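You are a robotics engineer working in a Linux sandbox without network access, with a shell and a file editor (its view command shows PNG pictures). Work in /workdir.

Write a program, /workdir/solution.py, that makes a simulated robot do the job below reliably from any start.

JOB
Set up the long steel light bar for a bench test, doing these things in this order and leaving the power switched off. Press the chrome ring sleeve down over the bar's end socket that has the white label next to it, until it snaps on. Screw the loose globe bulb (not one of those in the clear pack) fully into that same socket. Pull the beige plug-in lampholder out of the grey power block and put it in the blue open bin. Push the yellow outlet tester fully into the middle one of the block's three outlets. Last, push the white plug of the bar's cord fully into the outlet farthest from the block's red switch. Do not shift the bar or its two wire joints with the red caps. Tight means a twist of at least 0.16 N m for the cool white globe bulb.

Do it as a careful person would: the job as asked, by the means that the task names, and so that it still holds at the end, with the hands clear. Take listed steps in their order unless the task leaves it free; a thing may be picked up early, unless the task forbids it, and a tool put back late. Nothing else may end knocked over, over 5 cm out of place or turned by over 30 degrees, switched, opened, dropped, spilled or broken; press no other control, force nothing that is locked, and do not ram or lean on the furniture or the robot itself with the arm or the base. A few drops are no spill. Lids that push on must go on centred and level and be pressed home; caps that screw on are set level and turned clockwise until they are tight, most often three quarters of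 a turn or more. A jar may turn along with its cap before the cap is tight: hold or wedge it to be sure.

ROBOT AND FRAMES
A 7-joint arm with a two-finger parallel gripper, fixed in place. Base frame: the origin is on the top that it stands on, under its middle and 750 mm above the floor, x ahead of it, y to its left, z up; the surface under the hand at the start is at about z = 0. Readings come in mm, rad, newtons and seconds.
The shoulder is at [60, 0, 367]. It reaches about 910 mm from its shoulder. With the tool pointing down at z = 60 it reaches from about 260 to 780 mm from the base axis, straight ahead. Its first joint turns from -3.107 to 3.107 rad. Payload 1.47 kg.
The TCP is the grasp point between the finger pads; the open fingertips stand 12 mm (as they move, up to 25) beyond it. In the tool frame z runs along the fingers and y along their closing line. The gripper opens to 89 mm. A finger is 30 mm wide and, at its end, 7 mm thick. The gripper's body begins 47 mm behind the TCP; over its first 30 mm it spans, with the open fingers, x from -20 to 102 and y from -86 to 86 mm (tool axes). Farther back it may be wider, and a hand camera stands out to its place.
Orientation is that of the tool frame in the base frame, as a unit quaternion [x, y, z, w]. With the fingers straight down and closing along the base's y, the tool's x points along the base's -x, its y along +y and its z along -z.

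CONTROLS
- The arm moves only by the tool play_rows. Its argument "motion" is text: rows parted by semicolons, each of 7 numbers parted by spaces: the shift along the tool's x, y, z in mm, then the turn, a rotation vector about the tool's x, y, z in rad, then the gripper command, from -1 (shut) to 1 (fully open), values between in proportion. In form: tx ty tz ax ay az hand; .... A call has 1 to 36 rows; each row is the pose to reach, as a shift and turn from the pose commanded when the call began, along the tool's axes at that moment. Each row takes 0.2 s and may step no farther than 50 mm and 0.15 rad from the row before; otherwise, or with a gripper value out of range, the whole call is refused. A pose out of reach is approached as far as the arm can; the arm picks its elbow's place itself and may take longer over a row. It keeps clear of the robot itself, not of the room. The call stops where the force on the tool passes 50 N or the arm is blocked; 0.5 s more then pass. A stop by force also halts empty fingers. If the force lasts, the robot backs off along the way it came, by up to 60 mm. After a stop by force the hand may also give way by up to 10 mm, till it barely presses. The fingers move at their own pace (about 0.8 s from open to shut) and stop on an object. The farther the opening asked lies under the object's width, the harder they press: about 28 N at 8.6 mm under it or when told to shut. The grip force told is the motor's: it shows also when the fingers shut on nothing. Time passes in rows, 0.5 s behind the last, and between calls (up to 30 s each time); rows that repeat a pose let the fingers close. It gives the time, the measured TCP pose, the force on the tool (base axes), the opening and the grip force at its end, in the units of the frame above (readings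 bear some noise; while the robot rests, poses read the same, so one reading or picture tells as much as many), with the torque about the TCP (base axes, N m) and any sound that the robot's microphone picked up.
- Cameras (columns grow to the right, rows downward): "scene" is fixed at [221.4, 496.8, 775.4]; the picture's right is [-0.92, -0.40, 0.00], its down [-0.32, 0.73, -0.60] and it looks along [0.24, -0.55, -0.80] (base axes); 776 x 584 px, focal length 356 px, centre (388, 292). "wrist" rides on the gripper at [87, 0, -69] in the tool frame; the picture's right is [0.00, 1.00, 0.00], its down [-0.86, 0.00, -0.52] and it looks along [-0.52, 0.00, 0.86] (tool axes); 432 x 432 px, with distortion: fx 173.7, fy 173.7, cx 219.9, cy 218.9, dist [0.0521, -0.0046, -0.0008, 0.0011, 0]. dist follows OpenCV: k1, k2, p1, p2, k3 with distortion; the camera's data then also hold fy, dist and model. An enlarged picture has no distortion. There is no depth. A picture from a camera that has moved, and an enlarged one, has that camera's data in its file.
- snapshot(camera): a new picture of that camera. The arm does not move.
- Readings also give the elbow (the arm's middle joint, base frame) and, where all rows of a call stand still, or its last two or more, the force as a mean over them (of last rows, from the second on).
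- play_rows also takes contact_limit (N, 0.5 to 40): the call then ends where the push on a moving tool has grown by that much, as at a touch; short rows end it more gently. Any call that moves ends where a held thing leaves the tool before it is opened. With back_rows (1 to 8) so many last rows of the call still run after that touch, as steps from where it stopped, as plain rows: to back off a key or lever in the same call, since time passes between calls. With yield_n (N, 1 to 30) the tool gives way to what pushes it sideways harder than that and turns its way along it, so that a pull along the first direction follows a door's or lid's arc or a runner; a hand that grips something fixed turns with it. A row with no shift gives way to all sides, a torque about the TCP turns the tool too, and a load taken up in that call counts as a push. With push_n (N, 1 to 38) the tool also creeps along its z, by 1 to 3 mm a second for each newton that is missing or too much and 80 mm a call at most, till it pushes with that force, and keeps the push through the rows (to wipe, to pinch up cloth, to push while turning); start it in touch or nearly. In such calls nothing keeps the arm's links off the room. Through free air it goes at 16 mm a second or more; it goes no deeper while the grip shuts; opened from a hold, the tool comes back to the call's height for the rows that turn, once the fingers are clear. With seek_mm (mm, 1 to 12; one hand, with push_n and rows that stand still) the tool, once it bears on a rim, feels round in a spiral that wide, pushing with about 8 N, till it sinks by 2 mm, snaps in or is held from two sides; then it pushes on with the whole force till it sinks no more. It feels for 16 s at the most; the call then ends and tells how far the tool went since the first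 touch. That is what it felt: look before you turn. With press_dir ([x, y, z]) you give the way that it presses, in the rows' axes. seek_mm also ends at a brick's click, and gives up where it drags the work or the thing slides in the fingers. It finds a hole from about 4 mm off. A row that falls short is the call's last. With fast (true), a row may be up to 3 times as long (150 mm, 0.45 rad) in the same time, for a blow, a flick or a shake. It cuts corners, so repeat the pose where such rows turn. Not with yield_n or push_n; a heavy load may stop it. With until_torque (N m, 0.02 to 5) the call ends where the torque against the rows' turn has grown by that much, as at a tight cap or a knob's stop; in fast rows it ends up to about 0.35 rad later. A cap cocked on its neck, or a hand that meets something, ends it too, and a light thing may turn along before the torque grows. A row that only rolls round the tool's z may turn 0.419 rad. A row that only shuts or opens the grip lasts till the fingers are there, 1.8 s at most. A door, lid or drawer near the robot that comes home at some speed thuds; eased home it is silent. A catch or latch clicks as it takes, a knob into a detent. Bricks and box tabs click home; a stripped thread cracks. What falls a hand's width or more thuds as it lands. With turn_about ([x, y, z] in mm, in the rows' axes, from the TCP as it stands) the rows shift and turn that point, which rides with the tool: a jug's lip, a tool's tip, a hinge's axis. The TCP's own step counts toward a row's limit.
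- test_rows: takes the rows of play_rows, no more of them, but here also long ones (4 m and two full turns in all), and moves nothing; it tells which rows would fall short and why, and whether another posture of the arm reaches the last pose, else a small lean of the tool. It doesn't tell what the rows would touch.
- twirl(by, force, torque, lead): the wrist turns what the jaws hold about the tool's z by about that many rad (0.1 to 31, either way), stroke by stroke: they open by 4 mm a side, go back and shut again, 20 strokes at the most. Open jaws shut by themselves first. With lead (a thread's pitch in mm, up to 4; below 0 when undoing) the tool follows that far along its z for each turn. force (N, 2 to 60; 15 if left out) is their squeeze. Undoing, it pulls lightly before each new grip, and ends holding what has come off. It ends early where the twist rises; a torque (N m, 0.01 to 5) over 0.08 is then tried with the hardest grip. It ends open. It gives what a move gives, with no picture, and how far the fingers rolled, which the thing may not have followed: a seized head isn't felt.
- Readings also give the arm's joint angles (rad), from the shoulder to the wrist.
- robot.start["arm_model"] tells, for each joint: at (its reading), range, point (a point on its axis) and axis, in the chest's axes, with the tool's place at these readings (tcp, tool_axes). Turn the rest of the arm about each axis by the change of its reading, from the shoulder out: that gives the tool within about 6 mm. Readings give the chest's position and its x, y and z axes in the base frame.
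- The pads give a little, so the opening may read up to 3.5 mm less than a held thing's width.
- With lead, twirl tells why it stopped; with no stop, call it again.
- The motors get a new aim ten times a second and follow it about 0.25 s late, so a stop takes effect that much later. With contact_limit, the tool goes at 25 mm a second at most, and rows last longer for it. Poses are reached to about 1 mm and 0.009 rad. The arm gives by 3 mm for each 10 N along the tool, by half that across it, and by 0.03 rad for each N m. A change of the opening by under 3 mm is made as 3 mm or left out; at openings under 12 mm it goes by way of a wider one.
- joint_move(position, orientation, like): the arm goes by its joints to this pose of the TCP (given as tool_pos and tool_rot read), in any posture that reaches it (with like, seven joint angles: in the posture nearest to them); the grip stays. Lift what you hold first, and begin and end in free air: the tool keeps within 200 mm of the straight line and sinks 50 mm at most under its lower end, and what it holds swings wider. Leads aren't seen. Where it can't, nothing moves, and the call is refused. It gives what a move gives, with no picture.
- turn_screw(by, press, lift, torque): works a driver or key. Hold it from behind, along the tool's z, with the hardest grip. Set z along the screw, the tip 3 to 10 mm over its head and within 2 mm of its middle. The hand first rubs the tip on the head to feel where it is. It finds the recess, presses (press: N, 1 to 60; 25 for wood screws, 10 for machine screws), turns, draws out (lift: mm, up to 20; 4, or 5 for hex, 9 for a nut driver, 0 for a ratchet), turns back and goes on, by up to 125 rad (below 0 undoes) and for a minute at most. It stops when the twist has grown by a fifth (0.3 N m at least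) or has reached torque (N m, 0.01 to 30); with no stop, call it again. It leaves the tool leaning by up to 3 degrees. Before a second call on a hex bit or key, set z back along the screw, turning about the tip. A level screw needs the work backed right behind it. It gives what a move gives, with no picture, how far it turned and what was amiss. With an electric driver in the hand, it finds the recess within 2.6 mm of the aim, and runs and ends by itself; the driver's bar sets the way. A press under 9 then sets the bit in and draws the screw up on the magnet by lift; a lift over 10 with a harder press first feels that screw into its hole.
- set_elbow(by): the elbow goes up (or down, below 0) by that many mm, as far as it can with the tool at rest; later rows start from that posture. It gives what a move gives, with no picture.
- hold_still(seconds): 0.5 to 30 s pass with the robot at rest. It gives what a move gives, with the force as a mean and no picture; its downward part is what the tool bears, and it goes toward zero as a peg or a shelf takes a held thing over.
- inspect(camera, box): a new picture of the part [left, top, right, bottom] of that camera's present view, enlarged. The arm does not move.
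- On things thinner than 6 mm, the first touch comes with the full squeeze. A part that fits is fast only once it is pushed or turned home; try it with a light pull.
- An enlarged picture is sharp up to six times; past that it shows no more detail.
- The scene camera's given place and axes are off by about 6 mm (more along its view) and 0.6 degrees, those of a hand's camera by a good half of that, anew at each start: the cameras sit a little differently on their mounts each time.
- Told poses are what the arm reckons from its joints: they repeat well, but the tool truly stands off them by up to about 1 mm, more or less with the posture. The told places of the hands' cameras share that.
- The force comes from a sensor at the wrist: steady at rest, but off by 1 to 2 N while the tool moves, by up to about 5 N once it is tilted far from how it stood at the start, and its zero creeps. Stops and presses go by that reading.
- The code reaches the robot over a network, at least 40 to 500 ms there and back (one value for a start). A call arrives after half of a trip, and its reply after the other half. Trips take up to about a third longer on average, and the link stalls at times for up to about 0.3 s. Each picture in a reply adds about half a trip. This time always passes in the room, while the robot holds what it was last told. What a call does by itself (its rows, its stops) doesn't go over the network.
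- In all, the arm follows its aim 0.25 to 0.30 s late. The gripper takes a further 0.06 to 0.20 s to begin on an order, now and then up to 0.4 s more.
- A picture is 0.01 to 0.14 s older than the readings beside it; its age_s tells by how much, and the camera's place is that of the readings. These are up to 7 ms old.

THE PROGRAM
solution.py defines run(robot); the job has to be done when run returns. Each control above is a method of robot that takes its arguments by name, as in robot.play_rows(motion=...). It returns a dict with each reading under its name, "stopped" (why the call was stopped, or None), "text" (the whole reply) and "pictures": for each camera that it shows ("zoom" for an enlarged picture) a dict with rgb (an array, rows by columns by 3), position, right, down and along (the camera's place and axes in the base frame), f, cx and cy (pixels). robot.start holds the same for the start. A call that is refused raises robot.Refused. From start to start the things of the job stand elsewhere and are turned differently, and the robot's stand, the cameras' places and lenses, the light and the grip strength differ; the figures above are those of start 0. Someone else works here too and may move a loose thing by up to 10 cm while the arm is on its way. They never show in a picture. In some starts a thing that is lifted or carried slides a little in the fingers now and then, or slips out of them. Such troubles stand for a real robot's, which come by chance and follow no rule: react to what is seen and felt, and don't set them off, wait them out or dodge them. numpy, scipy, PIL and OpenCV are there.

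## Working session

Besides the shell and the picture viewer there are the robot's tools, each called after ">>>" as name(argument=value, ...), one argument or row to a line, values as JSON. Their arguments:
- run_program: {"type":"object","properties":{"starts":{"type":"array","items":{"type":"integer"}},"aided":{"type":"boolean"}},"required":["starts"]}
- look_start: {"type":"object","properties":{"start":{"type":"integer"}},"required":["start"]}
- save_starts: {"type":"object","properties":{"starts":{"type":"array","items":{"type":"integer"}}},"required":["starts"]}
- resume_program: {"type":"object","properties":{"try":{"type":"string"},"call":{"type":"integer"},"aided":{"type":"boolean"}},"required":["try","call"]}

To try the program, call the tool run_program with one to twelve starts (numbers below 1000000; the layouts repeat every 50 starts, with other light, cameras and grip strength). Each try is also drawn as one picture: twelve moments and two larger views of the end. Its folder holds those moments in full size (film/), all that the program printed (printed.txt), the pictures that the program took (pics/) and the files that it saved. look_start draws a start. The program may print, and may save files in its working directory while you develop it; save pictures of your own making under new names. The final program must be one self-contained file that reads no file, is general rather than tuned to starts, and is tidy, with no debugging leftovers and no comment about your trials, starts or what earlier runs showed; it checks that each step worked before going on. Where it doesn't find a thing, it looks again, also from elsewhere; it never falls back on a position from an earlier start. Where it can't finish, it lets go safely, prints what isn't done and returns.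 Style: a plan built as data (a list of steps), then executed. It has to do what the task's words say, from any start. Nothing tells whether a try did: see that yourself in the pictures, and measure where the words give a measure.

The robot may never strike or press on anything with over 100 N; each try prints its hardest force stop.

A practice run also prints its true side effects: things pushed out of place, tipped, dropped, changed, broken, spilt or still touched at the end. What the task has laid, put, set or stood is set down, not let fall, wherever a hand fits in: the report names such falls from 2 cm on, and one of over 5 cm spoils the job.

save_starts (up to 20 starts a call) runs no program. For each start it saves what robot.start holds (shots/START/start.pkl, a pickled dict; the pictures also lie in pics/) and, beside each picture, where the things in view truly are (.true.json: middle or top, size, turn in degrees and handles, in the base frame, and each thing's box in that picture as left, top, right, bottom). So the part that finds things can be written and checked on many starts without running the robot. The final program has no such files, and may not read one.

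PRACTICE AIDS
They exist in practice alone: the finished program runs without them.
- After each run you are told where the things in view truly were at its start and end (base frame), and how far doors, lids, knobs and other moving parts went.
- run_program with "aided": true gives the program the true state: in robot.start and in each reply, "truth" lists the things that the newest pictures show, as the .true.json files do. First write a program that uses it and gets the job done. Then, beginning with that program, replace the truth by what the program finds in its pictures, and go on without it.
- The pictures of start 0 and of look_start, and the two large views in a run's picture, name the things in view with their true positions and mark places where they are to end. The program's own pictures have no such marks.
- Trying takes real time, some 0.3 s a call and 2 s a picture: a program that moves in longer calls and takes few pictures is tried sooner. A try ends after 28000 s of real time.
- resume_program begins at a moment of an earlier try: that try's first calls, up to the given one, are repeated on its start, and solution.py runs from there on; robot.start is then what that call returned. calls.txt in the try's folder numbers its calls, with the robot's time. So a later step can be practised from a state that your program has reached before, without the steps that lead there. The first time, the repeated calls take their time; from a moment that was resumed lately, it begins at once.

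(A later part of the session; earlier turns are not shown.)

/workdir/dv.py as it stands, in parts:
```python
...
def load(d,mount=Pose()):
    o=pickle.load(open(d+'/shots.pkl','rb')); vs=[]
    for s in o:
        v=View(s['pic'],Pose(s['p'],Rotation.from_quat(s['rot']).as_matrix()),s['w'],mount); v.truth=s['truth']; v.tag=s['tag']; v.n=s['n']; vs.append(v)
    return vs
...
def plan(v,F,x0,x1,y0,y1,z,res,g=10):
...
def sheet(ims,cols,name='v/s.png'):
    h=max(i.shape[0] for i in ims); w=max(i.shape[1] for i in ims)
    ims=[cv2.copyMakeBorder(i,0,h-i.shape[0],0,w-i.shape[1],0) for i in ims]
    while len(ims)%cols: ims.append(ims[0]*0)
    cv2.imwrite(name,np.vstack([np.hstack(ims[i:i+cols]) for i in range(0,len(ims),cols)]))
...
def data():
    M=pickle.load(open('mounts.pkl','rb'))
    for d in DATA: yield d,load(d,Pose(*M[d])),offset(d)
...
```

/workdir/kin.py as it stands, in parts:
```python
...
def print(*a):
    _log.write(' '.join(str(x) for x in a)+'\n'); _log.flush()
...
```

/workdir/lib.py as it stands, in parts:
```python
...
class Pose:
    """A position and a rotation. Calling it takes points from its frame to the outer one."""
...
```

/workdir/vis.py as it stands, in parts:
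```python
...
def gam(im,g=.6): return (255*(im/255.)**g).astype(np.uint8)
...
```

```bash
cd /workdir && cat src/4_things.py && cat dev.py && cat exp_collect.py && cat dv.py && cat sp.py
```

```text
# ---------------------------------------------------------------- the things
# Block: origin on the middle outlet's face, y away from the red switch, earth holes toward -x.
# Bar: origin in the rim of the labelled socket, y along the bar, the label toward -x.
# Tester and plug: x along the prongs, which lie side by side along y; the earth pin is toward z.
# Sleeve and lampholder: origin in the upper rim. Bulb: in the globe's middle. Bin: in its rim.

BLOCK_TOP = 40.0
OUTLET_PITCH = 50.0
SWITCH = np.array([0.0, -147.0, 0.0])
RIM_HEIGHT = 41.5

# Bounds of log(red / green) and log(green / blue), of a patch's area, and the gap that it bridges.
Colour = namedtuple("Colour", "low high least most gap")
RED = Colour((0.45, -0.3), (3, 0.4), 100, 1500, 0)
YELLOW = Colour((0.02, 0.42), (0.55, 3), 150, 5000, 6)
BLUE = Colour((-3, -3), (-0.05, -0.2), 4000, 50000, 4)
BRASS = Colour((0.02, 0.25), (0.5, 3), 4, 300, 7)

# rests: the ways it can lie on the table; radius: its size; least: the score that proves it is there.
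Thing = namedtuple("Thing", "name outline rests colour radius least")


def outlet(y):
    return [*rectangle((0, y, 0), 18, 18, 4, corner=6), ring((-11.5, y, 0), 2.4, 8),
            *(part for side in (1, -1) for part in rectangle((0, y + side * 6.35, 0), 3.75, 1.1, 2))]


def blades(root, z):
    return [brick((root, y - 0.75, z - 3.2), (root + 16, y + 0.75, z + 3.2), 0.3, 3) for y in (-6.35, 6.35)]


def lying(roll, height):
    return Pose(height * UP, turn([1, 0, 0], roll))


OUTLETS = Outline([*outlet(0), *outlet(OUTLET_PITCH)], 50)
BLOCK_FROM_SWITCH = Outline([*rectangle(-SWITCH, 18, 18, 3, corner=5),
                             *rectangle(-SWITCH + (0, OUTLET_PITCH, 0), 18, 18, 3, corner=5),
                             *rectangle(-SWITCH + (0, -85, 0), 31, 164, 8, corner=4)], 200)
SOCKET = Outline([ring((0, 0, 0), 17.3, 20), ring((0, 0, 0), 14.5, 32)], 17)
BAR = Outline([ring((0, 0, 0), 14.5, 14), ring((0, 145, 0), 15, 8),
               *rectangle((-28.3, 39.5, 2 - RIM_HEIGHT), 14.2, 25, 6),
               segment((-50, -23.5, 2 - RIM_HEIGHT), (50, -23.5, 2 - RIM_HEIGHT), 6),
               *(segment((x, -23, -30), (x, 130, -30), 6) for x in (-53, 53))], 90)

SLEEVE = Thing("sleeve", Outline([ring((0, 0, 0), 24.2, 40), ring((0, 0, -21), 24, 14)], 25),
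               [Pose(22 * UP)], None, 30, 0.3)
BULB = Thing("bulb", Outline([ball(38, 48)], 38), [Pose(61.5 * UP)], None, 45, 0.3)
LAMPHOLDER = Thing("lampholder", Outline([ring((0, 0, 0), 17.3, 24), ring((0, 0, 0), 14, 24)], 17),
                   [Pose(81 * UP)], None, 25, 0.25)
BIN = Thing("bin", Outline([brick((-52, -80, -75), (52, 80, 0), 3, 12)], 90, tinted=True),
            [Pose(75 * UP)], BLUE, 110, 0.25)

LABEL_UP, LABEL_DOWN = lying(0, 13.5), lying(180, 13.5)
ON_ITS_END = Pose(36 * UP, turn([0, 1, 0], -90))
TESTER = Thing("tester", Outline(
    [brick((-34, -15, -13.5), (17.5, 15, 13.5), 3, 3), *rectangle((-7.5, 0, 13.5), 18, 12, 6), *blades(17.5, -2.5),
     brick((15, -2.3, 6.7), (36, 2.3, 11.3), 2.3, 2)], 30, core=((-33, -14, -12.5), (16.5, 14, 12.5)), tinted=True),
    [LABEL_UP, LABEL_DOWN, ON_ITS_END, lying(90, 15), lying(-90, 15)], YELLOW, 45, 0.3)
PLUG = Thing("plug", Outline(
    [*blades(9, 0), brick((-9.5, -11.7, -7.5), (7, 11.7, 7.5), 2, 3), brick((6.3, -13.7, -8), (9, 13.7, 8), 1, 4),
     brick((-25, -7.5, -5), (-11, 7.5, 5), 2, 4)], 22, core=((-9, -10.5, -6.5), (8.5, 10.5, 6.5))),
    [lying(0, 8)], BRASS, 35, 0.25)


def search(thing, views, centre, span, allowed=lambda place: True):
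    """The best match of a thing that rests on the table within span of centre."""
    view = views[0]
    step = np.clip(2 * norm(view.camera.p - centre) / view.focal[0], thing.radius / 18, thing.radius / 7)
    matches = []
    for rest in thing.rests:
        middle = Pose(np.r_[centre[:2], rest.p[2]], rest.R)
        if thing.colour is None:
            matches += fit(thing.outline, views, middle, (span, span, 0, 0, 0, 0), step, step / 10, keep=8)
            continue
        seeds = [seed for view in views for seed in view.patches(thing.colour, middle.p, span)[:3] if allowed(seed)]
        for i, seed in enumerate(seeds):
            if all(norm(seed - other) > 15 for other in seeds[:i]):
                near = 0.6 * thing.radius
                matches += fit(thing.outline, views, Pose(seed, rest.R), (near, near, 0, 0, 0, 180), step, step / 10)
    return best_of(match for match in matches if allowed(match.pose.p))


def search_block(views):
    """The block, sought round every red patch that could be its switch."""
    matches = [match for view in views for seed in view.patches(RED, np.r_[view.camera.p[:2], BLOCK_TOP], 450)
               for match in fit(BLOCK_FROM_SWITCH, [view], Pose(seed), (10, 10, 0, 0, 0, 180), 6, 0.5, keep=2)]
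    best = best_of(matches)
    return Match(best.pose and best.pose @ Pose(-SWITCH), best.score)


def search_bar(views, allowed):
    """The bar's labelled end, sought round everything that looks like a socket."""
    matches = []
    for view in views:
        below = Pose(np.r_[view.camera.p[:2], RIM_HEIGHT])
        for socket in fit(SOCKET, [view], below, (340, 340, 0, 0, 0, 0), 5, 1, keep=10):
            if allowed(socket.pose.p):
                matches += fit(BAR, [view], socket.pose, (3, 3, 0, 0, 0, 180), 4, 0.5, keep=2)
    return best_of(matches)


# ================================================================ development only
import pickle as _pickle, time as _time, traceback as _tb
np.set_printoptions(precision=1, suppress=True, linewidth=220)
_LOG = open('log.txt', 'w'); _SHOTS = []; _T0 = _time.process_time()
def log(*a):
    _LOG.write(' '.join(str(x) for x in a) + '\n'); _LOG.flush()
def _caller():
    return '>'.join(f.name for f in _tb.extract_stack()[:-2] if f.name not in ('<module>', 'run', '_run', 'call', 'play', 'wrap', '<lambda>', 'view_of') and 'solution' in f.filename)[-70:]
class Recorder:
    def __init__(s, robot):
        s._r = robot; s.start = robot.start; s.Refused = robot.Refused; s.n = 0; s.last = robot.start
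    def __getattr__(s, name):
        def call(**kw):
            s.n += 1
            try: r = getattr(s._r, name)(**kw)
            except s.Refused as e:
                log('#%d' % s.n, name, 'REFUSED', e, _caller()); raise
            known = ('time', 'tool_', 'contact_force', 'moment', 'gripper_w', 'finger_f', 'joint angles', 'elbow', 'joints allow', 'chest', 'truth', 'mean force', 'stops so far', 'picture', 'zoom', 'wrist')
            extra = [l[:150] for l in r['text'].split('\n') if l and not l.startswith(known)]
            if name in ('inspect', 'snapshot'):
                pic = list(r['pictures'].values())[-1]
                _SHOTS.append(dict(n=s.n, tag=_caller(), pic=pic, p=s.last['tool_pos'], rot=s.last['tool_rot'], w=s.last['gripper_width'], truth=r.get('truth')))
                log('#%d' % s.n, 'pic', len(_SHOTS) - 1, _caller())
            elif 'tool_pos' in r:
                s.last = r
                log('#%d' % s.n, name[:5], _caller(), 't%.0f' % r['time'], np.array(r['tool_pos']), 'F', np.array(r['contact_force']), 'M', r['moment'], 'w', r['gripper_width'], 'q', np.round(r['joint angles'], 2).tolist(), extra or '')
            else: log('#%d' % s.n, name, r['text'])
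            return r
        return call
_run = run
def run(robot):
    try: _run(Recorder(robot))
    except Exception: log(_tb.format_exc()); print(_tb.format_exc())
    finally:
        log('CPU', _time.process_time() - _T0); _pickle.dump(_SHOTS, open('shots.pkl', 'wb'))
def run(robot):
    arm=Arm(robot); eye=Eye(arm)
    O=np.array([t['centre'] for t in robot.start['truth'] if t['name']=='fourth lampholder'][0])-[279,203,17]
    log('OFFSET',O)
    def go(opts):
        pose,q=arm.choose([(c,[[p]],p) for c,p in opts],arm.width); arm.travel(pose,q)
    arm.room.put('things',Pose(O),(150,-560,0),(560,700,110))
    azs=[-50,10,65]
    if azimuth_of(arm.pose.p)>10: azs=azs[::-1]
    for az in azs:
        go([(0,Pose(arm.kin.shoulder*[1,1,0]+334*level(az)+311*UP,pointing_down(az,15)))]); eye.wide()
    arm.room.remove('things')
    for n,lo,hi in [('bulb',(400,10,0),(480,90,100)),('block',(205,-500,0),(275,-160,45)),('lh',(220,-315,0),(260,-275,81)),('mirror',(560,-30,0),(600,740,600)),('lamp',(297,470,310),(470,640,500))]: arm.room.put(n,Pose(O),lo,hi)
    def see(P,d,slant=15,daz=0):
        P=O+P; az=azimuth_of(P-arm.kin.shoulder)+daz
        go([(abs(a)/60+abs(s-slant)/15,eye.pose_to_see(P,d,az+a,s)) for a in (0,30,-30,60,-60) for s in (slant,slant+15,slant-15,slant-30,slant-45)]); return P
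    for d,s,a in ((260,20,0),(190,30,70),(190,30,-70),(170,10,0),(260,35,130)):
        P=see([240,-220,40],d,s,a); eye.zoom(P,60)
    P=see([440,-300,60],300,10); eye.wide()
    P=see([328,-91,14],200,20); eye.wide(); eye.zoom(P,55)
    P=see([440,50,61],210,20); eye.wide(); eye.zoom(P,55)
    P=see([279,203,41],300,10); eye.wide(); eye.zoom(P,100)
    P=see([279,203,41],190,20); eye.zoom(P,40)
    P=see([447,277,22],190,15); eye.wide(); eye.zoom(P,40)
    P=see([110,340,8],280,10); eye.wide(); eye.zoom(P,130)
    P=see([71,320,8],190,20); eye.zoom(P,45)
import pickle,glob,re,cv2,numpy as np,time
from lib import *
np.set_printoptions(precision=2,suppress=True,linewidth=200)
def gam(im,g=.75): return (255*(im/255.)**g).astype(np.uint8)
def load(d,mount=Pose()):
    o=pickle.load(open(d+'/shots.pkl','rb')); vs=[]
    for s in o:
        v=View(s['pic'],Pose(s['p'],Rotation.from_quat(s['rot']).as_matrix()),s['w'],mount); v.truth=s['truth']; v.tag=s['tag']; v.n=s['n']; vs.append(v)
    return vs
def offset(d):
    return np.array([float(x) for x in re.findall(r'-?\d+\.?',open(d+'/log.txt').readline())])
def plan(v,F,x0,x1,y0,y1,z,res,g=10):
    xs=np.arange(x1,x0,-res); ys=np.arange(y1,y0,-res); X,Y=np.meshgrid(xs,ys,indexing='ij')
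    uv=v.project(F(np.stack([X,Y,X*0+z],-1))).astype(np.float32)
    im=np.ascontiguousarray(gam(cv2.remap(v.rgb,uv[...,0],uv[...,1],cv2.INTER_CUBIC))[...,::-1]); ov=im.copy()
    if not g: return im
    for x in np.arange(np.ceil(x0/g)*g,x1,g):
        r=int(round((x1-x)/res)); cv2.line(ov,(0,r),(im.shape[1],r),(0,255,0),1)
        for i in (im,ov): cv2.putText(i,'%d'%x,(0,r),0,.4,(0,255,255))
    for y in np.arange(np.ceil(y0/g)*g,y1,g):
        r=int(round((y1-y)/res)); cv2.line(ov,(r,0),(r,im.shape[0]),(0,255,0),1)
        for i in (im,ov): cv2.putText(i,'%d'%y,(r,10),0,.4,(0,255,255))
    return cv2.addWeighted(im,.8,ov,.2,0)
def sheet(ims,cols,name='v/s.png'):
    h=max(i.shape[0] for i in ims); w=max(i.shape[1] for i in ims)
    ims=[cv2.copyMakeBorder(i,0,h-i.shape[0],0,w-i.shape[1],0) for i in ims]
    while len(ims)%cols: ims.append(ims[0]*0)
    cv2.imwrite(name,np.vstack([np.hstack(ims[i:i+cols]) for i in range(0,len(ims),cols)]))
DATA=['runs/044_start2']+sorted(glob.glob('runs/045_*'))
def overlay(v,items,sz=432,mask=True):
    k=sz/v.rgb.shape[0]
    im=cv2.resize(np.ascontiguousarray(gam(v.rgb)[...,::-1]),(sz,sz),interpolation=cv2.INTER_AREA if k<1 else cv2.INTER_CUBIC)
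    if mask:
        cs,_=cv2.findContours((v.clear<.5).astype(np.uint8),cv2.RETR_LIST,cv2.CHAIN_APPROX_SIMPLE); cv2.drawContours(im,[(c*k).astype(int) for c in cs],-1,(255,128,0),1)
    for o,p in items:
        if p is None: continue
        pts,d,sh=o.seen_from(p.local(v.camera.p)[None])
        for u in v.project(p(pts[0][sh[0]])): cv2.circle(im,tuple((((u+.5)*k-.5)*16).astype(int).tolist()),16,(0,255,0),-1,cv2.LINE_AA,4)
    return im
def data():
    M=pickle.load(open('mounts.pkl','rb'))
    for d in DATA: yield d,load(d,Pose(*M[d])),offset(d)
def tune(mk,params,cases,reach,rounds=2,deltas=(-1,-.5,-.25,.25,.5,1),fixed=()):
    """cases: [views,pose(,axes)]"""
    def ev(P,upd=False):
        o=mk(**P); s=[]
        for c in cases:
            m=fit(o,c[0],c[1],reach,.6,.1,keep=1,axes=c[2] if len(c)>2 else np.eye(3))[0]; s.append(m.score)
            if upd: c[1]=m.pose
        return np.mean(s)
    best=ev(params,True); print('start %.3f'%best)
    for r in range(rounds):
        for k in params:
            if k in fixed: continue
            for d in deltas:
                pass
            sc=[(ev({**params,k:params[k]+d}),d) for d in deltas]; s,d=max(sc)
            if s>best+.002: params[k]+=d; best=ev(params,True)
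        print('%.3f'%best,params)
    return params
import pickle,sys,glob,cv2,numpy as np
from vis import gam
# sp.py RUNGLOB idx|all cols size
d=sys.argv[1]; ds=sorted(glob.glob('runs/'+d+'*')) if d!='-' else [sorted(glob.glob('runs/*'))[-1]]
cols=int(sys.argv[3]); sz=int(sys.argv[4]) if len(sys.argv)>4 else 432
ims=[]
for d in ds:
    o=pickle.load(open(d+'/shots.pkl','rb'))
    idx=range(len(o)) if sys.argv[2]=='all' else range(*[int(v) for v in sys.argv[2].split(':')]) if ':' in sys.argv[2] else [int(i) for i in sys.argv[2].split(',')]
    for i in idx:
        if i>=len(o): continue
        im=cv2.resize(np.ascontiguousarray(gam(o[i]['pic']['rgb'],.75)[...,::-1]),(sz,sz),interpolation=cv2.INTER_AREA if sz<432 else cv2.INTER_CUBIC)
        cv2.putText(im,'%s:%d'%(d.split('start')[1],i),(3,14),0,.5,(0,255,255)); ims.append(im)
while len(ims)%cols: ims.append(ims[0]*0)
cv2.imwrite('v/s.png',np.vstack([np.hstack(ims[i:i+cols]) for i in range(0,len(ims),cols)]))
```

```bash
cd /workdir && cat kin.py && ls runs && cat t3.py && ls shots | tr '\n' ' '
```

```text
import numpy as np, cv2, pickle
from scipy.spatial.transform import Rotation as Rot
np.set_printoptions(precision=2,suppress=True,linewidth=200)
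UP=np.array([0,0,1.])
def unit(v):
    v=np.asarray(v,float); return v/np.linalg.norm(v)
def frame(z,x):
    z=unit(z); x=unit(np.asarray(x,float)-z*np.dot(x,z))
    return np.column_stack([x,np.cross(z,x),z])
def hdir(a): return np.array([np.cos(a),np.sin(a),0.])
def rotm(w): return cv2.Rodrigues(np.asarray(w,float))[0]
def rotv(R): return Rot.from_matrix(R).as_rotvec()
class Kin:
    def __init__(s,start):
        m=start['arm_model']; o=np.array(start['chest position'],float)
        s.q0=np.array(m['at']); s.lo,s.hi=np.array(m['range']).T
        s.pt=np.array(m['point'])+o; s.ax=np.array([unit(a) for a in m['axis']])
        s.tcp=np.array(m['tcp'])+o; s.R0=np.array(m['tool_axes']).T
    def fk(s,q):
        R=np.eye(3); t=np.zeros(3); P=np.empty((7,3)); A=np.empty((7,3))
        for i in range(7):
            P[i]=R@s.pt[i]+t; A[i]=R@s.ax[i]
            R=R@rotm(s.ax[i]*(q[i]-s.q0[i])); t=P[i]-R@s.pt[i]
        return R@s.tcp+t,R@s.R0,P,A
    def ik(s,p,R,q,pull=True):
        q=np.array(q,float)
        for it in range(60):
            p1,R1,P,A=s.fk(q)
            e=np.r_[(p-p1)/300,cv2.Rodrigues(R@R1.T)[0].ravel()]
            J=np.vstack([np.cross(A,p1-P).T/300,A.T])
            Ji=J.T@np.linalg.inv(J@J.T+1e-3*np.eye(6))
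            dq=Ji@e
            if pull and it<40:
                g=-0.3*np.array([0,0,q[2],0,0,0,0])-0.6*(np.maximum(q-(s.hi-.35),0)+np.minimum(q-(s.lo+.35),0))
                dq+=g-Ji@(J@g)
            if np.abs(dq).max()<2e-3 and np.abs(e).max()<2e-3: return q
            q=np.clip(q+dq*min(1,.5/np.abs(dq).max()),s.lo+.03,s.hi-.03)
        return q if np.abs(e).max()<2e-3 else None
    def postures(s,p,R):
        w=p-247*R[:,2]-s.pt[0]; az=np.arctan2(w[1],w[0]); out=[]
        for j5,j6 in ((0,1.2),(1.3,1),(-1.3,1),(2.8,.5),(-2.8,.5)):
            q=np.array([az,0,0,2.1,j5,j6,0])
            R1=s.fk(q)[1]; x=R1.T@R[:,0]; j7=np.arctan2(x[1],x[0])
            for j in (j7,j7-np.sign(j7)*2*np.pi)[:1+(abs(j7)>2)]:
                q[6]=np.clip(j,-2.9,2.9)
                r=s.ik(p,R,q)
                if r is not None and not any(np.abs(r-o).max()<.2 for o in out): out.append(r)
        return out
    def cost(s,q):
        m=np.minimum(q-s.lo,s.hi-q)
        return (np.maximum(.5-m,0)**2).sum()*12+.5*q[2]**2+.1*q[4]**2+.1*q[6]**2
def tip(w):
    y=35.465-(88.9-w)/2
    return 12+np.sqrt(55**2-y*y)-42.04
class Arm:
    def __init__(s,robot):
        s.robot=robot; s.kin=Kin(robot.start); s.take(robot.start); s.hand=1.0 if s.r['gripper_width']>85 else -1
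    def take(s,r,tag=None):
        s.r=r; s.p=np.array(r['tool_pos'],float); s.R=Rot.from_quat(r['tool_rot']).as_matrix(); s.q=np.array(r['joint angles'])
        if tag:
            known=('time','tool_','contact_force','moment','gripper_w','finger_f','joint angles','elbow','joints allow','chest','truth')
            extra=[l for l in r['text'].split('\n') if not l.startswith(known)]
            print(tag,'t',r['time'],s.p,'F',r['contact_force'],'M',r['moment'],'w',r['gripper_width'],r['finger_force'],'q',s.q,extra or '')
        return r
    def rows(s,p,R,hand,step=45,rstep=0.14):
        d=s.R.T@(np.asarray(p)-s.p); w=rotv(s.R.T@R)
        n=int(max(1,np.ceil(np.linalg.norm(d)/step),np.ceil(np.linalg.norm(w)/rstep)))
        return '; '.join(' '.join('%.4f'%v for v in [*(d*k/n),*(w*k/n),hand]) for k in range(1,n+1))
    def move(s,p,R=None,step=45,rstep=.14,tag='move',**kw):
        R=s.R if R is None else R; p=np.asarray(p,float)
        r=s.take(s.robot.play_rows(motion=s.rows(p,R,s.hand,step,rstep),**kw),tag)
        e=np.linalg.norm(s.p-p),np.linalg.norm(rotv(s.R.T@R))
        if e[0]>1.5 or e[1]>.015: print('   off by %.1f %.3f'%e)
        return r
    def grip(s,w):
        s.hand=float(np.clip(w/44.45-1,-1,1))
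        return s.take(s.robot.play_rows(motion='0 0 0 0 0 0 %.4f; 0 0 0 0 0 0 %.4f'%(s.hand,s.hand)),'grip')
    def push(s,n,rows=5,**kw):
        if 'press_dir' in kw: kw['press_dir']=[float(v) for v in s.R.T@kw['press_dir']]
        return s.take(s.robot.play_rows(motion=';'.join(['0 0 0 0 0 0 %.4f'%s.hand]*rows),push_n=n,**kw),'push%d'%n)
    def goto(s,p,R):
        p=np.asarray(p,float)
        qs=sorted(s.kin.postures(p,R),key=lambda q:s.kin.cost(q)+.05*((q-s.q)**2).sum())
        for q in qs:
            try:
                r=s.take(s.robot.joint_move(position=p.tolist(),orientation=Rot.from_matrix(R).as_quat().tolist(),like=q.tolist()),'goto')
                print('   wanted',p,q,'rot err %.4f'%np.linalg.norm(rotv(s.R.T@R))); return r
            except s.robot.Refused as e: print('refused',q,e)
        raise RuntimeError('no way')
    def zoom(s,P,half,cam='wrist'):
        if cam=='wrist':
            d=s.R.T@(np.asarray(P)-s.p)-[87,0,-69]; z=d@[-.518,0,.855]
            x,y=d[1]/z,(d@[-.855,0,-.518])/z; g=1+.0521*(x*x+y*y)
            u,v=220+173.7*x*g,219+173.7*y*g; W=H=432
        else:
            c=s.robot.start['pictures']['scene']; d=np.asarray(P)-c['position']; W,H=776,584
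            u=c['cx']+c['f']*(d@c['right'])/(d@c['along']); v=c['cy']+c['f']*(d@c['down'])/(d@c['along'])
        u=np.clip(u,half,W-half); v=np.clip(v,half,H-half)
        return s.robot.inspect(camera=cam,box=[int(u-half),int(v-half),int(u+half),int(v+half)])
    def truth(s,name,r=None):
        for t in (r or s.r)['truth']:
            if t['name']==name and 'centre' in t: return t
def T(t,az):
    t=np.radians(t);h=hdir(np.radians(az));return frame(-UP*np.cos(t)+h*np.sin(t),h*np.cos(t)+UP*np.sin(t))
def steps(a,d,n,stop,v=None):
    s=''
    for k in range(n):
        w=a.R.T@(np.array([0,0,-1.]) if v is None else v)*d
        r=a.take(a.robot.play_rows(motion='%f %f %f 0 0 0 %f'%(*w,a.hand)))
        s+='%.1f/%.0f%s '%(a.p[2],r['contact_force'][2],''.join(l for l in r['text'].split('\n') if 'sound' in l or 'stopped' in l or 'heard' in l))
        if abs(r['contact_force'][2])>stop and r['contact_force'][2]*d>0 or r['stopped']: break
    print('steps',s)
def tr(a,name,P=None,cam='wrist',half=60):
    t=a.truth(name,a.zoom(a.p if P is None else P,half,cam))
    print('TRUTH',t and {k:v for k,v in t.items() if k not in('size','box')})
    return t
_log=open('log.txt','w')
def print(*a):
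    _log.write(' '.join(str(x) for x in a)+'\n'); _log.flush()
def pose(c,a,g):
    a=unit(a); g=unit(g); return np.asarray(c,float),np.column_stack([a,np.cross(g,a),g])
def hold(o,th,sg,t,w):
    c,A=o; th=np.radians(th)
    z=A@[np.cos(th),0,np.sin(th)]; x=sg*A@[-np.sin(th),0,np.cos(th)]
    return c+A@[t[0],0,t[1]]-tip(w)*z,frame(z,x)
def pick(a,p,R,w,back=50):
    a.goto(p-back*R[:,2]+[0,0,30],R); a.grip(w+22); a.move(p-back*R[:,2],R); a.move(p,R,step=10,contact_limit=8); a.grip(0); a.move(p+[0,0,60])
def place(a,p,R,w,back=50):
    a.goto(p+[0,0,60],R); a.move(p+[0,0,8],R); a.move(p-[0,0,5],R,step=2,contact_limit=2); a.grip(w+22); a.move(a.p-back*R[:,2]+[0,0,10])
def place(a,p,R,w,back=50):
    a.move(p+[0,0,70],R); a.move(p+[0,0,8],R); a.move(p-[0,0,5],R,step=2,contact_limit=2); a.grip(w+22); a.move(a.p-back*R[:,2]+[0,0,10])
def pick(a,p,R,w,back=50):
    a.move(p-back*R[:,2]+[0,0,30],R); a.grip(w+22); a.move(p-back*R[:,2],R); a.move(p,R,step=10,contact_limit=8); a.grip(0); a.move(p+[0,0,60])
def snapper(a,N,out):
    def snap(P,h=60):
        r=a.zoom(P,h); out.append(r['pictures']['zoom']); t=a.truth(N,r); print('TRUTH',t and {k:v for k,v in t.items() if k not in('size','box')}); pickle.dump(out,open('out.pkl','wb'))
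    return snap
X=np.array([1.,0,0]); Y=np.array([0,1.,0])
def caps(robot,out,o=np.zeros(3),box=None):
    c=robot.start['pictures'].get('scene') or dict(position=np.array([221.4,496.8,775.4]),right=np.array([-.92,-.4,0]),down=np.array([-.32,.73,-.6]),along=np.array([.24,-.55,-.8]),f=356,cx=388,cy=292)
    d=o+[180,370,0]-c['position']; u=c['cx']+c['f']*(d@c['right'])/(d@c['along']); v=c['cy']+c['f']*(d@c['down'])/(d@c['along'])
    u=np.clip(u,90,686); v=np.clip(v,90,494)
    r=robot.inspect(camera='scene',box=[int(u-90),int(v-90),int(u+90),int(v+90)]); out.append(r['pictures']['zoom']); pickle.dump(out,open('out.pkl','wb'))
    ref={'white wire splice':[173,385,7],'black wire splice':[187.5,412,7],'vanity light bar':[257,419,10],'split cord end':[188,288,2]}
    print('CAPS',[(t['name'][:8],(np.array(t['centre'])-o-ref.get(t['name'],0)).round().tolist(),t.get('yaw')) for t in r['truth'] if t['name'] in ref or t['name']=='wire nut'])
def wide(robot,out,o=np.zeros(3)):
    r=robot.inspect(camera='scene',box=[300,284,600,584]); out.append(r['pictures']['zoom']); pickle.dump(out,open('out.pkl','wb'))
    ref={'white wire splice':[173,385,7],'black wire splice':[187.5,412,7],'vanity light bar':[257,419,10],'split cord end':[188,288,2],'extension cord plug':[0,0,0]}
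    print('CAPS',[(t['name'][:8],(np.array(t['centre'])-o-ref.get(t['name'],0)).round().tolist(),t.get('yaw')) for t in r['truth'] if t['name'] in ref or t['name']=='wire nut'])
def top(a,out,c=(190,360,330)):
    a.move(np.array(c)-[0,90,0],frame([0,.35,-1],[0,1,0])@rotm([0,.85,0]) if 0 else T(0,90)); out.append(a.robot.snapshot(camera='wrist')['pictures']['wrist']); pickle.dump(out,open('out.pkl','wb'))
def wide(robot,out,o=np.zeros(3)):
    r=robot.inspect(camera='scene',box=[300,284,600,584]); out.append(r['pictures']['zoom']); pickle.dump(out,open('out.pkl','wb'))
    ref={'white wire splice':[173,385,7],'black wire splice':[185.5,411,7],'vanity light bar':[257,419,10],'split cord end':[188,288,2]}
    print('CAPS',[(t['name'][:5],(np.array(t['centre'])-o-ref.get(t['name'],0)).round().tolist()) for t in r['truth'] if t['name'] in ref])
def leaned(p,R):
    p=np.asarray(p,float); d=p-[60,0,367]; ax=unit(np.cross(UP,d))
    for t in range(0,58,2):
        Q=rotm(-ax*np.radians(t))@R
        if np.linalg.norm(d-247*Q[:,2])<705: return Q
    return Q
def tipat(a,t,R,w=5,**kw):
    Q=leaned(np.array(t)+[0,0,25],R); return a.move(np.array(t)-tip(w)*Q[:,2]+[0,0,15*abs(Q[2,0])],Q,**kw)
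def wide(robot,out,o=np.zeros(3)):
    c=pickle.load(open('/workdir/shots/%d/start.pkl'%START,'rb'))['pictures']['scene'] if 0 else None
    r=robot.inspect(camera='scene',box=BOX); out.append(r['pictures']['zoom']); pickle.dump(out,open('out.pkl','wb'))
    ref={'white wire splice':[173,385,7],'black wire splice':[185.5,411,7],'vanity light bar':[257,419,10],'split cord end':[188,288,2]}
    print('CAPS',[(t['name'][:5],(np.array(t['centre'])-o-ref.get(t['name'],0)).round().tolist()) for t in r['truth'] if t['name'] in ref])
def leaned(a,t,R,w):
    t=np.asarray(t,float); ax=unit(np.cross(UP,t-[60,0,0]))
    for d in range(0,58,3):
        Q=rotm(-ax*np.radians(d))@R; p=t-tip(w)*Q[:,2]+[0,0,15*abs(Q[2,0])]
        q=a.kin.ik(p,Q,a.q)
        if q is not None and q[3]>.85: break
    return p,Q
def tipat(a,t,R,w=5,**kw):
    return a.move(*leaned(a,t,R,w),**kw)

def strand(a,out,c,o):
    r=a.robot.snapshot(camera='wrist'); cam=r['pictures']['wrist']; out.append(cam)
    x0,x1,y0,y1=-100+o[0],135+o[0],225+max(0,o[1]) if o[1]<100 else 500,460+o[1]
    g=ortho(cam,x0,x1,y0,y1,3,1.).astype(np.float32).mean(2)
    th=cv2.morphologyEx(g,cv2.MORPH_TOPHAT,cv2.getStructuringElement(2,(17,17)))
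    n,l,st,_=cv2.connectedComponentsWithStats((th>.4*np.percentile(th,99.5)).astype(np.uint8))
    i,j=np.nonzero(l==1+np.argmax(st[1:,4])); return np.c_[x1-i,y1-j]
def oncord(P,k):
    Q=P[np.linalg.norm(P-P[k],axis=1)<18]; c=Q.mean(0); d=np.linalg.svd(Q-c,full_matrices=False)[2][0]; d*=np.sign(d[1])
    return np.r_[c,0],np.degrees(np.arctan2(d[1],d[0]))
def grab(a,G,az):
    tipat(a,G+[0,0,90],T(0,az)); a.grip(40); tipat(a,G+[0,0,-5],T(0,az),step=15,contact_limit=3); a.move(a.p+[0,0,1]); a.grip(0); a.move(a.p+[0,0,20],step=10)
def ppose(t): return pose([*t['centre'][:2],7.5],hdir(np.radians(t['yaw']+90)),UP)
def proj(c,P):
    d=np.asarray(P,float)-c['position']
    z=d@c['along']; z=np.where(z>1,z,np.nan)
    x=(d@c['right'])/z; y=(d@c['down'])/z
    if 'dist' in c:
        k1,k2,p1,p2,k3=c['dist']; r=x*x+y*y; g=1+k1*r+k2*r*r
        g=np.where(r<4,g,np.nan)
        x,y=x*g+2*p1*x*y+p2*(r+2*x*x),y*g+p1*(r+2*y*y)+2*p2*x*y
    return np.stack([c['cx']+c['f']*x,c['cy']+c['f']*y],-1)
def ortho(c,x0,x1,y0,y1,z,res,grid=0):
    # image: up = +x, left = +y
    xs=np.arange(x1,x0,-res); ys=np.arange(y1,y0,-res)
    X,Y=np.meshgrid(xs,ys,indexing='ij')
    uv=np.nan_to_num(proj(c,np.stack([X,Y,np.full_like(X,z,dtype=float)],-1).astype(float)),nan=-9).astype(np.float32)
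    im=cv2.remap(c['rgb'],uv[...,0]-.5,uv[...,1]-.5,cv2.INTER_CUBIC)
    im=np.ascontiguousarray(im[...,::-1])
    if grid:
        ov=im.copy()
        for x in np.arange(np.ceil(x0/grid)*grid,x1,grid):
            r=int(round((x1-x)/res)); cv2.line(ov,(0,r),(im.shape[1],r),(0,255,0),1); cv2.putText(im,'%d'%x,(0,r),0,.4,(0,255,255));cv2.putText(ov,'%d'%x,(0,r),0,.4,(0,255,255))
        for y in np.arange(np.ceil(y0/grid)*grid,y1,grid):
            r=int(round((y1-y)/res)); cv2.line(ov,(r,0),(r,im.shape[0]),(0,255,0),1); cv2.putText(im,'%d'%y,(r,10),0,.4,(0,255,255));cv2.putText(ov,'%d'%y,(r,10),0,.4,(0,255,255))
        im=cv2.addWeighted(im,.75,ov,.25,0)
    return im
def gam(im,g=.6): return (255*(im/255.)**g).astype(np.uint8)
def ray(c,u,v):
    d=c['along']+c['right']*(u-c['cx'])/c['f']+c['down']*(v-c['cy'])/c['f']; return d/np.linalg.norm(d)
def tri(obs):
    A=np.zeros((3,3));b=np.zeros(3)
    for c,u,v in obs:
        d=ray(c,u,v);M=np.eye(3)-np.outer(d,d);A+=M;b+=M@c['position']
    return np.linalg.solve(A,b)
def onz(c,u,v,z):
    d=ray(c,u,v);return c['position']+d*(z-c['position'][2])/d[2]
002_start1
004_start0
005_start14
006_start0
007_start0
008_start0
009_start0
010_start0
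010_start1
010_start8
011_start0
012_start100
012_start3
012_start5
012_start50
012_start51
013_start0
014_start0
015_start0
016_start0
016_start10
016_start11
016_start13
016_start50
016_start6
016_start7
016_start8
017_start50
018_start50
019_start50
020_start50
021_start50
022_start50
023_start50
024_start50
025_start50
026_start50
027_start1
028_start1
029_start1
030_start1
031_start1
032_start1
033_start1
034_start1
035_start1
036_start2
037_start2
038_start50
039_start50
040_start50
041_start50
042_start50
043_start100
043_start2
043_start9
044_start2
045_start100
045_start110
045_start13
045_start16
045_start33
045_start4
045_start57
045_start9
046_start0
from dv import *
import sys
ims=[]
for d,vs,O in data():
    raw=load(d)[:3]; t=time.time()
    def f(m,P,yaw=None):
        if m.pose is None: return 'NONE'
        e=m.pose.p-P-O
        return '%.2f(%.1f,%.1f%s)'%(m.score,e[0],e[1],'' if yaw is None else ',%.0f'%wrapped(m.pose.yaw-yaw))+('!!' if norm(e[:2])>12 else '')
    ok=lambda p:p[0]-O[0]<560
    r=['blk',f(search_block(raw),[240,-245,40],0),'bar',f(search_bar(raw,ok),[279,203,41.5],6),'%.1fs'%(time.time()-t)]
    if len(vs)>20:
        tb=[x for v in vs for x in v.truth if x['name']=='parts bin' and 'centre' in x][0]
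        for th,P,yaw,sets in ((SLEEVE,[447.5,277,22],None,[([13],[380,160,0],260),([16],None,150),([17],None,15)]),(BULB,[440,50,61.5],None,[([13],[380,160,0],260),([11],None,150),([12],None,15)]),
            (TESTER,[328,-91,13.5],163,[([1],[350,0,0],300),([9],None,150),([10],None,40)]),(PLUG,[71,320,8],-1,[([19],[110,340,0],130),([20],None,40)]),(BIN,np.array(tb['centre'])-O,tb['yaw'],[([8],[440,-300,0],350)])):
            r.append('\n    '+th.name)
            for ii,c,sp in sets:
                t=time.time(); m=search(th,[vs[i] for i in ii],(np.array(P,float) if c is None else c)+O,sp,ok); r.append(f(m,P,yaw)+'%.1fs'%(time.time()-t))
                if th.colour and d in DATA[1:3] and ii[0] in (10,19,20,8,9): ims.append(overlay(vs[ii[0]],[(th.outline,m.pose)],400))
    print(d[5:],*r)
sheet(ims,5)
0 1 10 11 12 13 14 15 16 17 18 19 2 20 21 22 23 24 25 26 27 28 29 3 30 31 32 33 34 4 5 6 7 8 9 
```

View /workdir/start0/pics/000_scene.png

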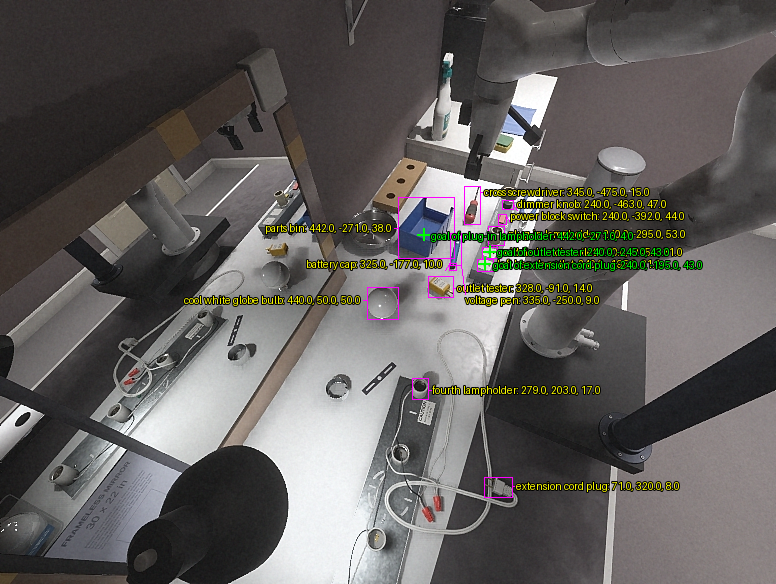

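```bash
cd /workdir && cat > t5.py <<'E'
from dv import *
ims=[]
for d,vs,O in data():
    if len(vs)>20 and len(ims)<2:
        ims.append(plan(vs[18],Pose(O),-80,380,0,620,3,0.9,50))
sheet(ims,2)
E
python t5.py; ls runs/038_start50 runs/039_start50 runs/042_start50; cat runs/039_start50/log.txt | grep -i caps; cat runs/038_start50/log.txt | grep -i caps;  cat runs/037_start2/log.txt | grep -i caps
```

```text
runs/038_start50:
calls.txt
film
film.png
log.txt
out.pkl
pics
printed.txt
solution.py

runs/039_start50:
calls.txt
film
film.png
log.txt
out.pkl
pics
printed.txt
solution.py

runs/042_start50:
calls.txt
film
film.png
log.txt
out.pkl
pics
printed.txt
solution.py
CAPS []
CAPS [('split', [2.0, -41.0, 0.0])]
CAPS [('split', [16.0, -14.0, 0.0])]
CAPS [('split', [5.0, 1.0, 0.0])]
CAPS [('split', [2.0, 3.0, 0.0])]
```

View /workdir/v/s.png

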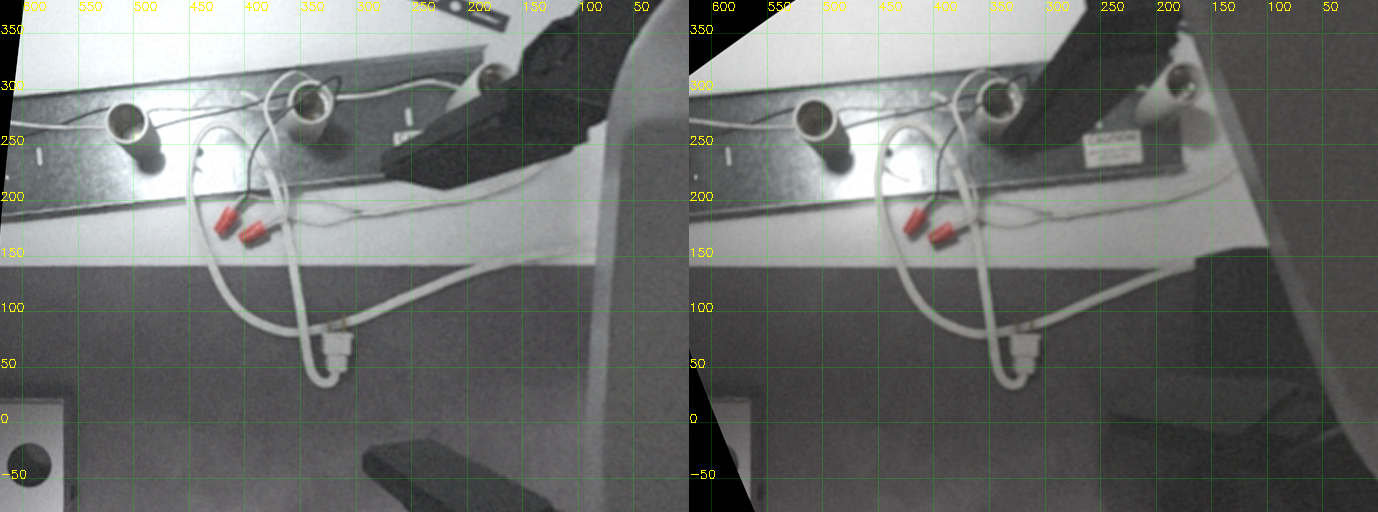

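```bash
cd /workdir && for r in 036_start2 037_start2 038_start50 039_start50 040_start50 041_start50 042_start50; do echo "=== $r"; awk '/^def run\(robot\)/,0' runs/$r/solution.py | cut -c1-260; grep -E "CAPS" runs/$r/log.txt | cut -c1-200; tail -5 runs/$r/printed.txt | cut -c1-300; done
```

```text
=== 036_start2
def run(robot):
    a=Arm(robot); N='extension cord plug'; out=[]; snap=snapper(a,N,out); O=np.array([0,400,0.])
    W=lambda: wide(robot,out,O)
    a.goto([200,450,250],T(0,120))
    tipat(a,O+[67,320,80],T(0,179),23); a.grip(29); tipat(a,O+[67,320,0],T(0,179),23,step=10,contact_limit=8); a.grip(0); a.move(a.p+[0,0,20],step=10)
    for q,az in (([130,290,32],160),([190,270,34],130),([280,268,34],110),([365,262,32],110)):
        tipat(a,O+q,T(0,az),23,step=15)
    a.move(a.p-[0,0,40],step=4,contact_limit=2); a.grip(45); a.move(a.p+[0,0,130])
    tipat(a,O+[138,140,130],T(0,100)); a.grip(40); tipat(a,O+[138,140,-5],T(0,100),step=15,contact_limit=3); a.move(a.p+[0,0,1]); a.grip(0); a.move(a.p+[0,0,20],step=10)
    for q,az in (([110,240,40],95),([105,340,40],90),([115,430,30],85),([120,460,8],85)):
        tipat(a,O+q,T(0,az),step=15)
    a.grip(36); a.move(a.p+[0,-40,100]); a.move(O+[330,50,150],T(0,40)); W(); tr(a,N,O+[365,262,0])
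CAPS [('white', [1.0, 2.0, 0.0]), ('black', [4.0, 2.0, 0.0])]
=== 037_start2
def run(robot):
    a=Arm(robot); N='extension cord plug'; out=[]; snap=snapper(a,N,out); O=np.array([0,400,0.])
    W=lambda: wide(robot,out,O)
    tipat(a,O+[120,460,8],T(0,85),step=15)
    a.grip(36); a.move(a.p+[0,-60,80]); a.move(O+[200,200,200],T(10,70)); a.move(O+[330,50,200],T(0,20)); W()
    tipat(a,O+[362,259,90],T(0,-61),23); tipat(a,O+[362,259,2],T(0,-61),23,step=10,contact_limit=5); a.grip(0); a.move(a.p+[0,0,25],step=10)
    for q,az in (([370,160,50],-70),([360,60,50],-70),([370,0,50],-70)):
        tipat(a,O+q,T(0,az),23,step=15)
    a.move(a.p-[0,0,60],step=8,contact_limit=2); a.grip(45); a.move(a.p+[0,0,130]); W(); tr(a,N,O+[370,0,0])
CAPS [('split', [5.0, 1.0, 0.0])]
CAPS [('split', [2.0, 3.0, 0.0])]
=== 038_start50
def run(robot):
    a=Arm(robot); N='extension cord plug'; out=[]; snap=snapper(a,N,out); O=np.zeros(3)
    W=lambda: wide(robot,out,O)
    a.goto([350,0,300],T(0,0)); a.goto([200,300,250],T(0,0))
    tipat(a,O+[70,320,80],T(0,-1),23); a.grip(29); tipat(a,O+[70,320,0],T(0,-1),23,step=10,contact_limit=8); a.grip(0); a.move(a.p+[0,0,20],step=10)
    for q,az in (([120,300,32],40),([190,285,34],80),([280,285,34],90),([365,295,32],80)):
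        tipat(a,O+q,T(0,az),23,step=15)
    a.move(a.p-[0,0,40],step=4,contact_limit=2); a.grip(45); a.move(a.p+[0,0,130]); snap(O+[365,295,0],50)
    a.move(O+[100,280,220],T(0,90)); P=strand(a,out,0,O); G,az=oncord(P,np.argmin(np.abs(P[:,1]-255))); print('G',G,az); grab(a,G,az)
    for q,az in (([90,340,35],95),([100,430,35],85),([125,520,30],75),([130,560,10],70)):
        tipat(a,O+q,T(0,az),step=15)
    a.grip(36); a.move(a.p+[0,0,130]); a.move(O+[365,280,170],T(0,80)); o=ppose(tr(a,N,O+[365,295,0]))
    p,R=hold(o,-90,1,(0,-5),23); a.move(p+[0,0,80],R); a.move(p,step=10,contact_limit=5); a.grip(0); a.move(a.p+[0,0,25],step=10)
    for q,az in (([410,220,35],70),([425,110,35],50),([430,10,32],35)):
        tipat(a,O+q,T(0,az),23,step=15)
    a.move(a.p-[0,0,40],step=4,contact_limit=2); a.grip(45); a.move(a.p+[0,0,160]); snap(O+[430,10,0],50); W()
    a.move(O+[330,200,250],T(0,60)); a.move(O+[60,290,220],T(0,90)); P=strand(a,out,0,O); G,az=oncord(P,np.argmin(P[:,0]+1000*(P[:,1]<255))); print('G',G,az); grab(a,G,az)
    for q,az in (([40,380,30],75),([85,450,10],70)):
        tipat(a,O+q,T(0,az),step=15)
    a.grip(45); a.move(a.p+[0,0,160]); a.move(O+[330,200,250],T(0,60)); a.move(O+[400,0,200],T(20,35)); W(); snap(O+[430,10,0],50)
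CAPS [('split', [2.0, -41.0, 0.0])]
CAPS [('split', [16.0, -14.0, 0.0])]
=== 039_start50
def run(robot):
    a=Arm(robot); N='extension cord plug'; out=[]; snap=snapper(a,N,out); O=np.zeros(3); a.hand=0
    o=pose([389,83,7.5],hdir(np.radians(64)),UP); G=(-33,1,(-0.5,6),23)
    p,R=hold(o,*G)
    a.move(p-40*R[:,2]+[0,0,40],R); a.grip(38); a.move(p-25*R[:,2]+[0,0,5]); snap(o[0],40); a.move(p+[0,0,-3],step=5,contact_limit=2); a.move(a.p+[0,0,.7]); a.grip(0); a.move(a.p+[0,0,60]); snap(a.p+20*a.R[:,2],36)
    o2=pose([240,-195,40+9+40],-UP,X); p,R=hold(o2,*G)
    a.move([380,-60,160],T(10,20)); a.move(p+[0,0,20],R); a.move(p); snap(a.p+25*a.R[:,2],40); wide(robot,out)
CAPS []
=== 040_start50
def run(robot):
    a=Arm(robot); N='extension cord plug'; out=[]; snap=snapper(a,N,out); O=np.zeros(3)
    a.move(a.p+[-1,0,-12]); snap(a.p+30*a.R[:,2],50); a.move(a.p+[0,0,-24],step=2,contact_limit=3); snap(a.p+30*a.R[:,2],50)
    a.push(10,seek_mm=4,press_dir=-UP); snap(a.p+30*a.R[:,2],50)
    steps(a,1.5,14,42); snap(a.p+30*a.R[:,2],50)
=== 041_start50
def run(robot):
    a=Arm(robot); N='extension cord plug'; out=[]; snap=snapper(a,N,out); O=np.zeros(3)
    steps(a,1.5,14,13); snap(a.p+30*a.R[:,2],50)
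    a.move(a.p+[0,0,3]); a.grip(30); snap(a.p+30*a.R[:,2],50)
    t=a.truth(N,a.zoom(a.p,60)); c=np.array(t['centre'])
    corner=a.p+24.9*a.R[:,2]+15*a.R[:,0]; print('corner',corner)
    a.move(a.p+[0,0,c[2]+12-corner[2]]); a.move(a.p+[c[0]+2-corner[0],0,0]); a.grip(0); snap(a.p+30*a.R[:,2],50)
    steps(a,1.5,22,44); snap(a.p+30*a.R[:,2],50)
=== 042_start50
def run(robot):
    a=Arm(robot); N='extension cord plug'; out=[]; snap=snapper(a,N,out); O=np.zeros(3)
    a.grip(34); a.move(a.p-60*a.R[:,2]); snap([240,-195,60],50)
    R=T(0,-90); a.move([240,-195,170],R); a.grip(30); snap([240,-195,70],60); a.move([240,-195,80+25+3],step=10,contact_limit=3); a.grip(0); snap([240,-195,70],60)
    steps(a,1.5,22,42); snap([240,-195,70],60); a.move(a.p+[0,0,8]); a.grip(30); a.move(a.p+[0,0,60]); snap([240,-195,60],50)
```

```bash
cd /workdir && python - <<'E'
import pickle,cv2,numpy as np
from vis import gam
o=pickle.load(open('runs/038_start50/out.pkl','rb'))
print(len(o),[x['rgb'].shape for x in o])
ims=[cv2.resize(np.ascontiguousarray(gam(x['rgb'],.75)[...,::-1]),(400,400),interpolation=cv2.INTER_AREA) for x in o]
while len(ims)%4: ims.append(ims[0]*0)
cv2.imwrite('v/s.png',np.vstack([np.hstack(ims[i:i+4]) for i in range(0,len(ims),4)]))
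E
```

```text
7 [(432, 432, 3), (432, 432, 3), (432, 432, 3), (584, 776, 3), (432, 432, 3), (584, 776, 3), (432, 432, 3)]
```

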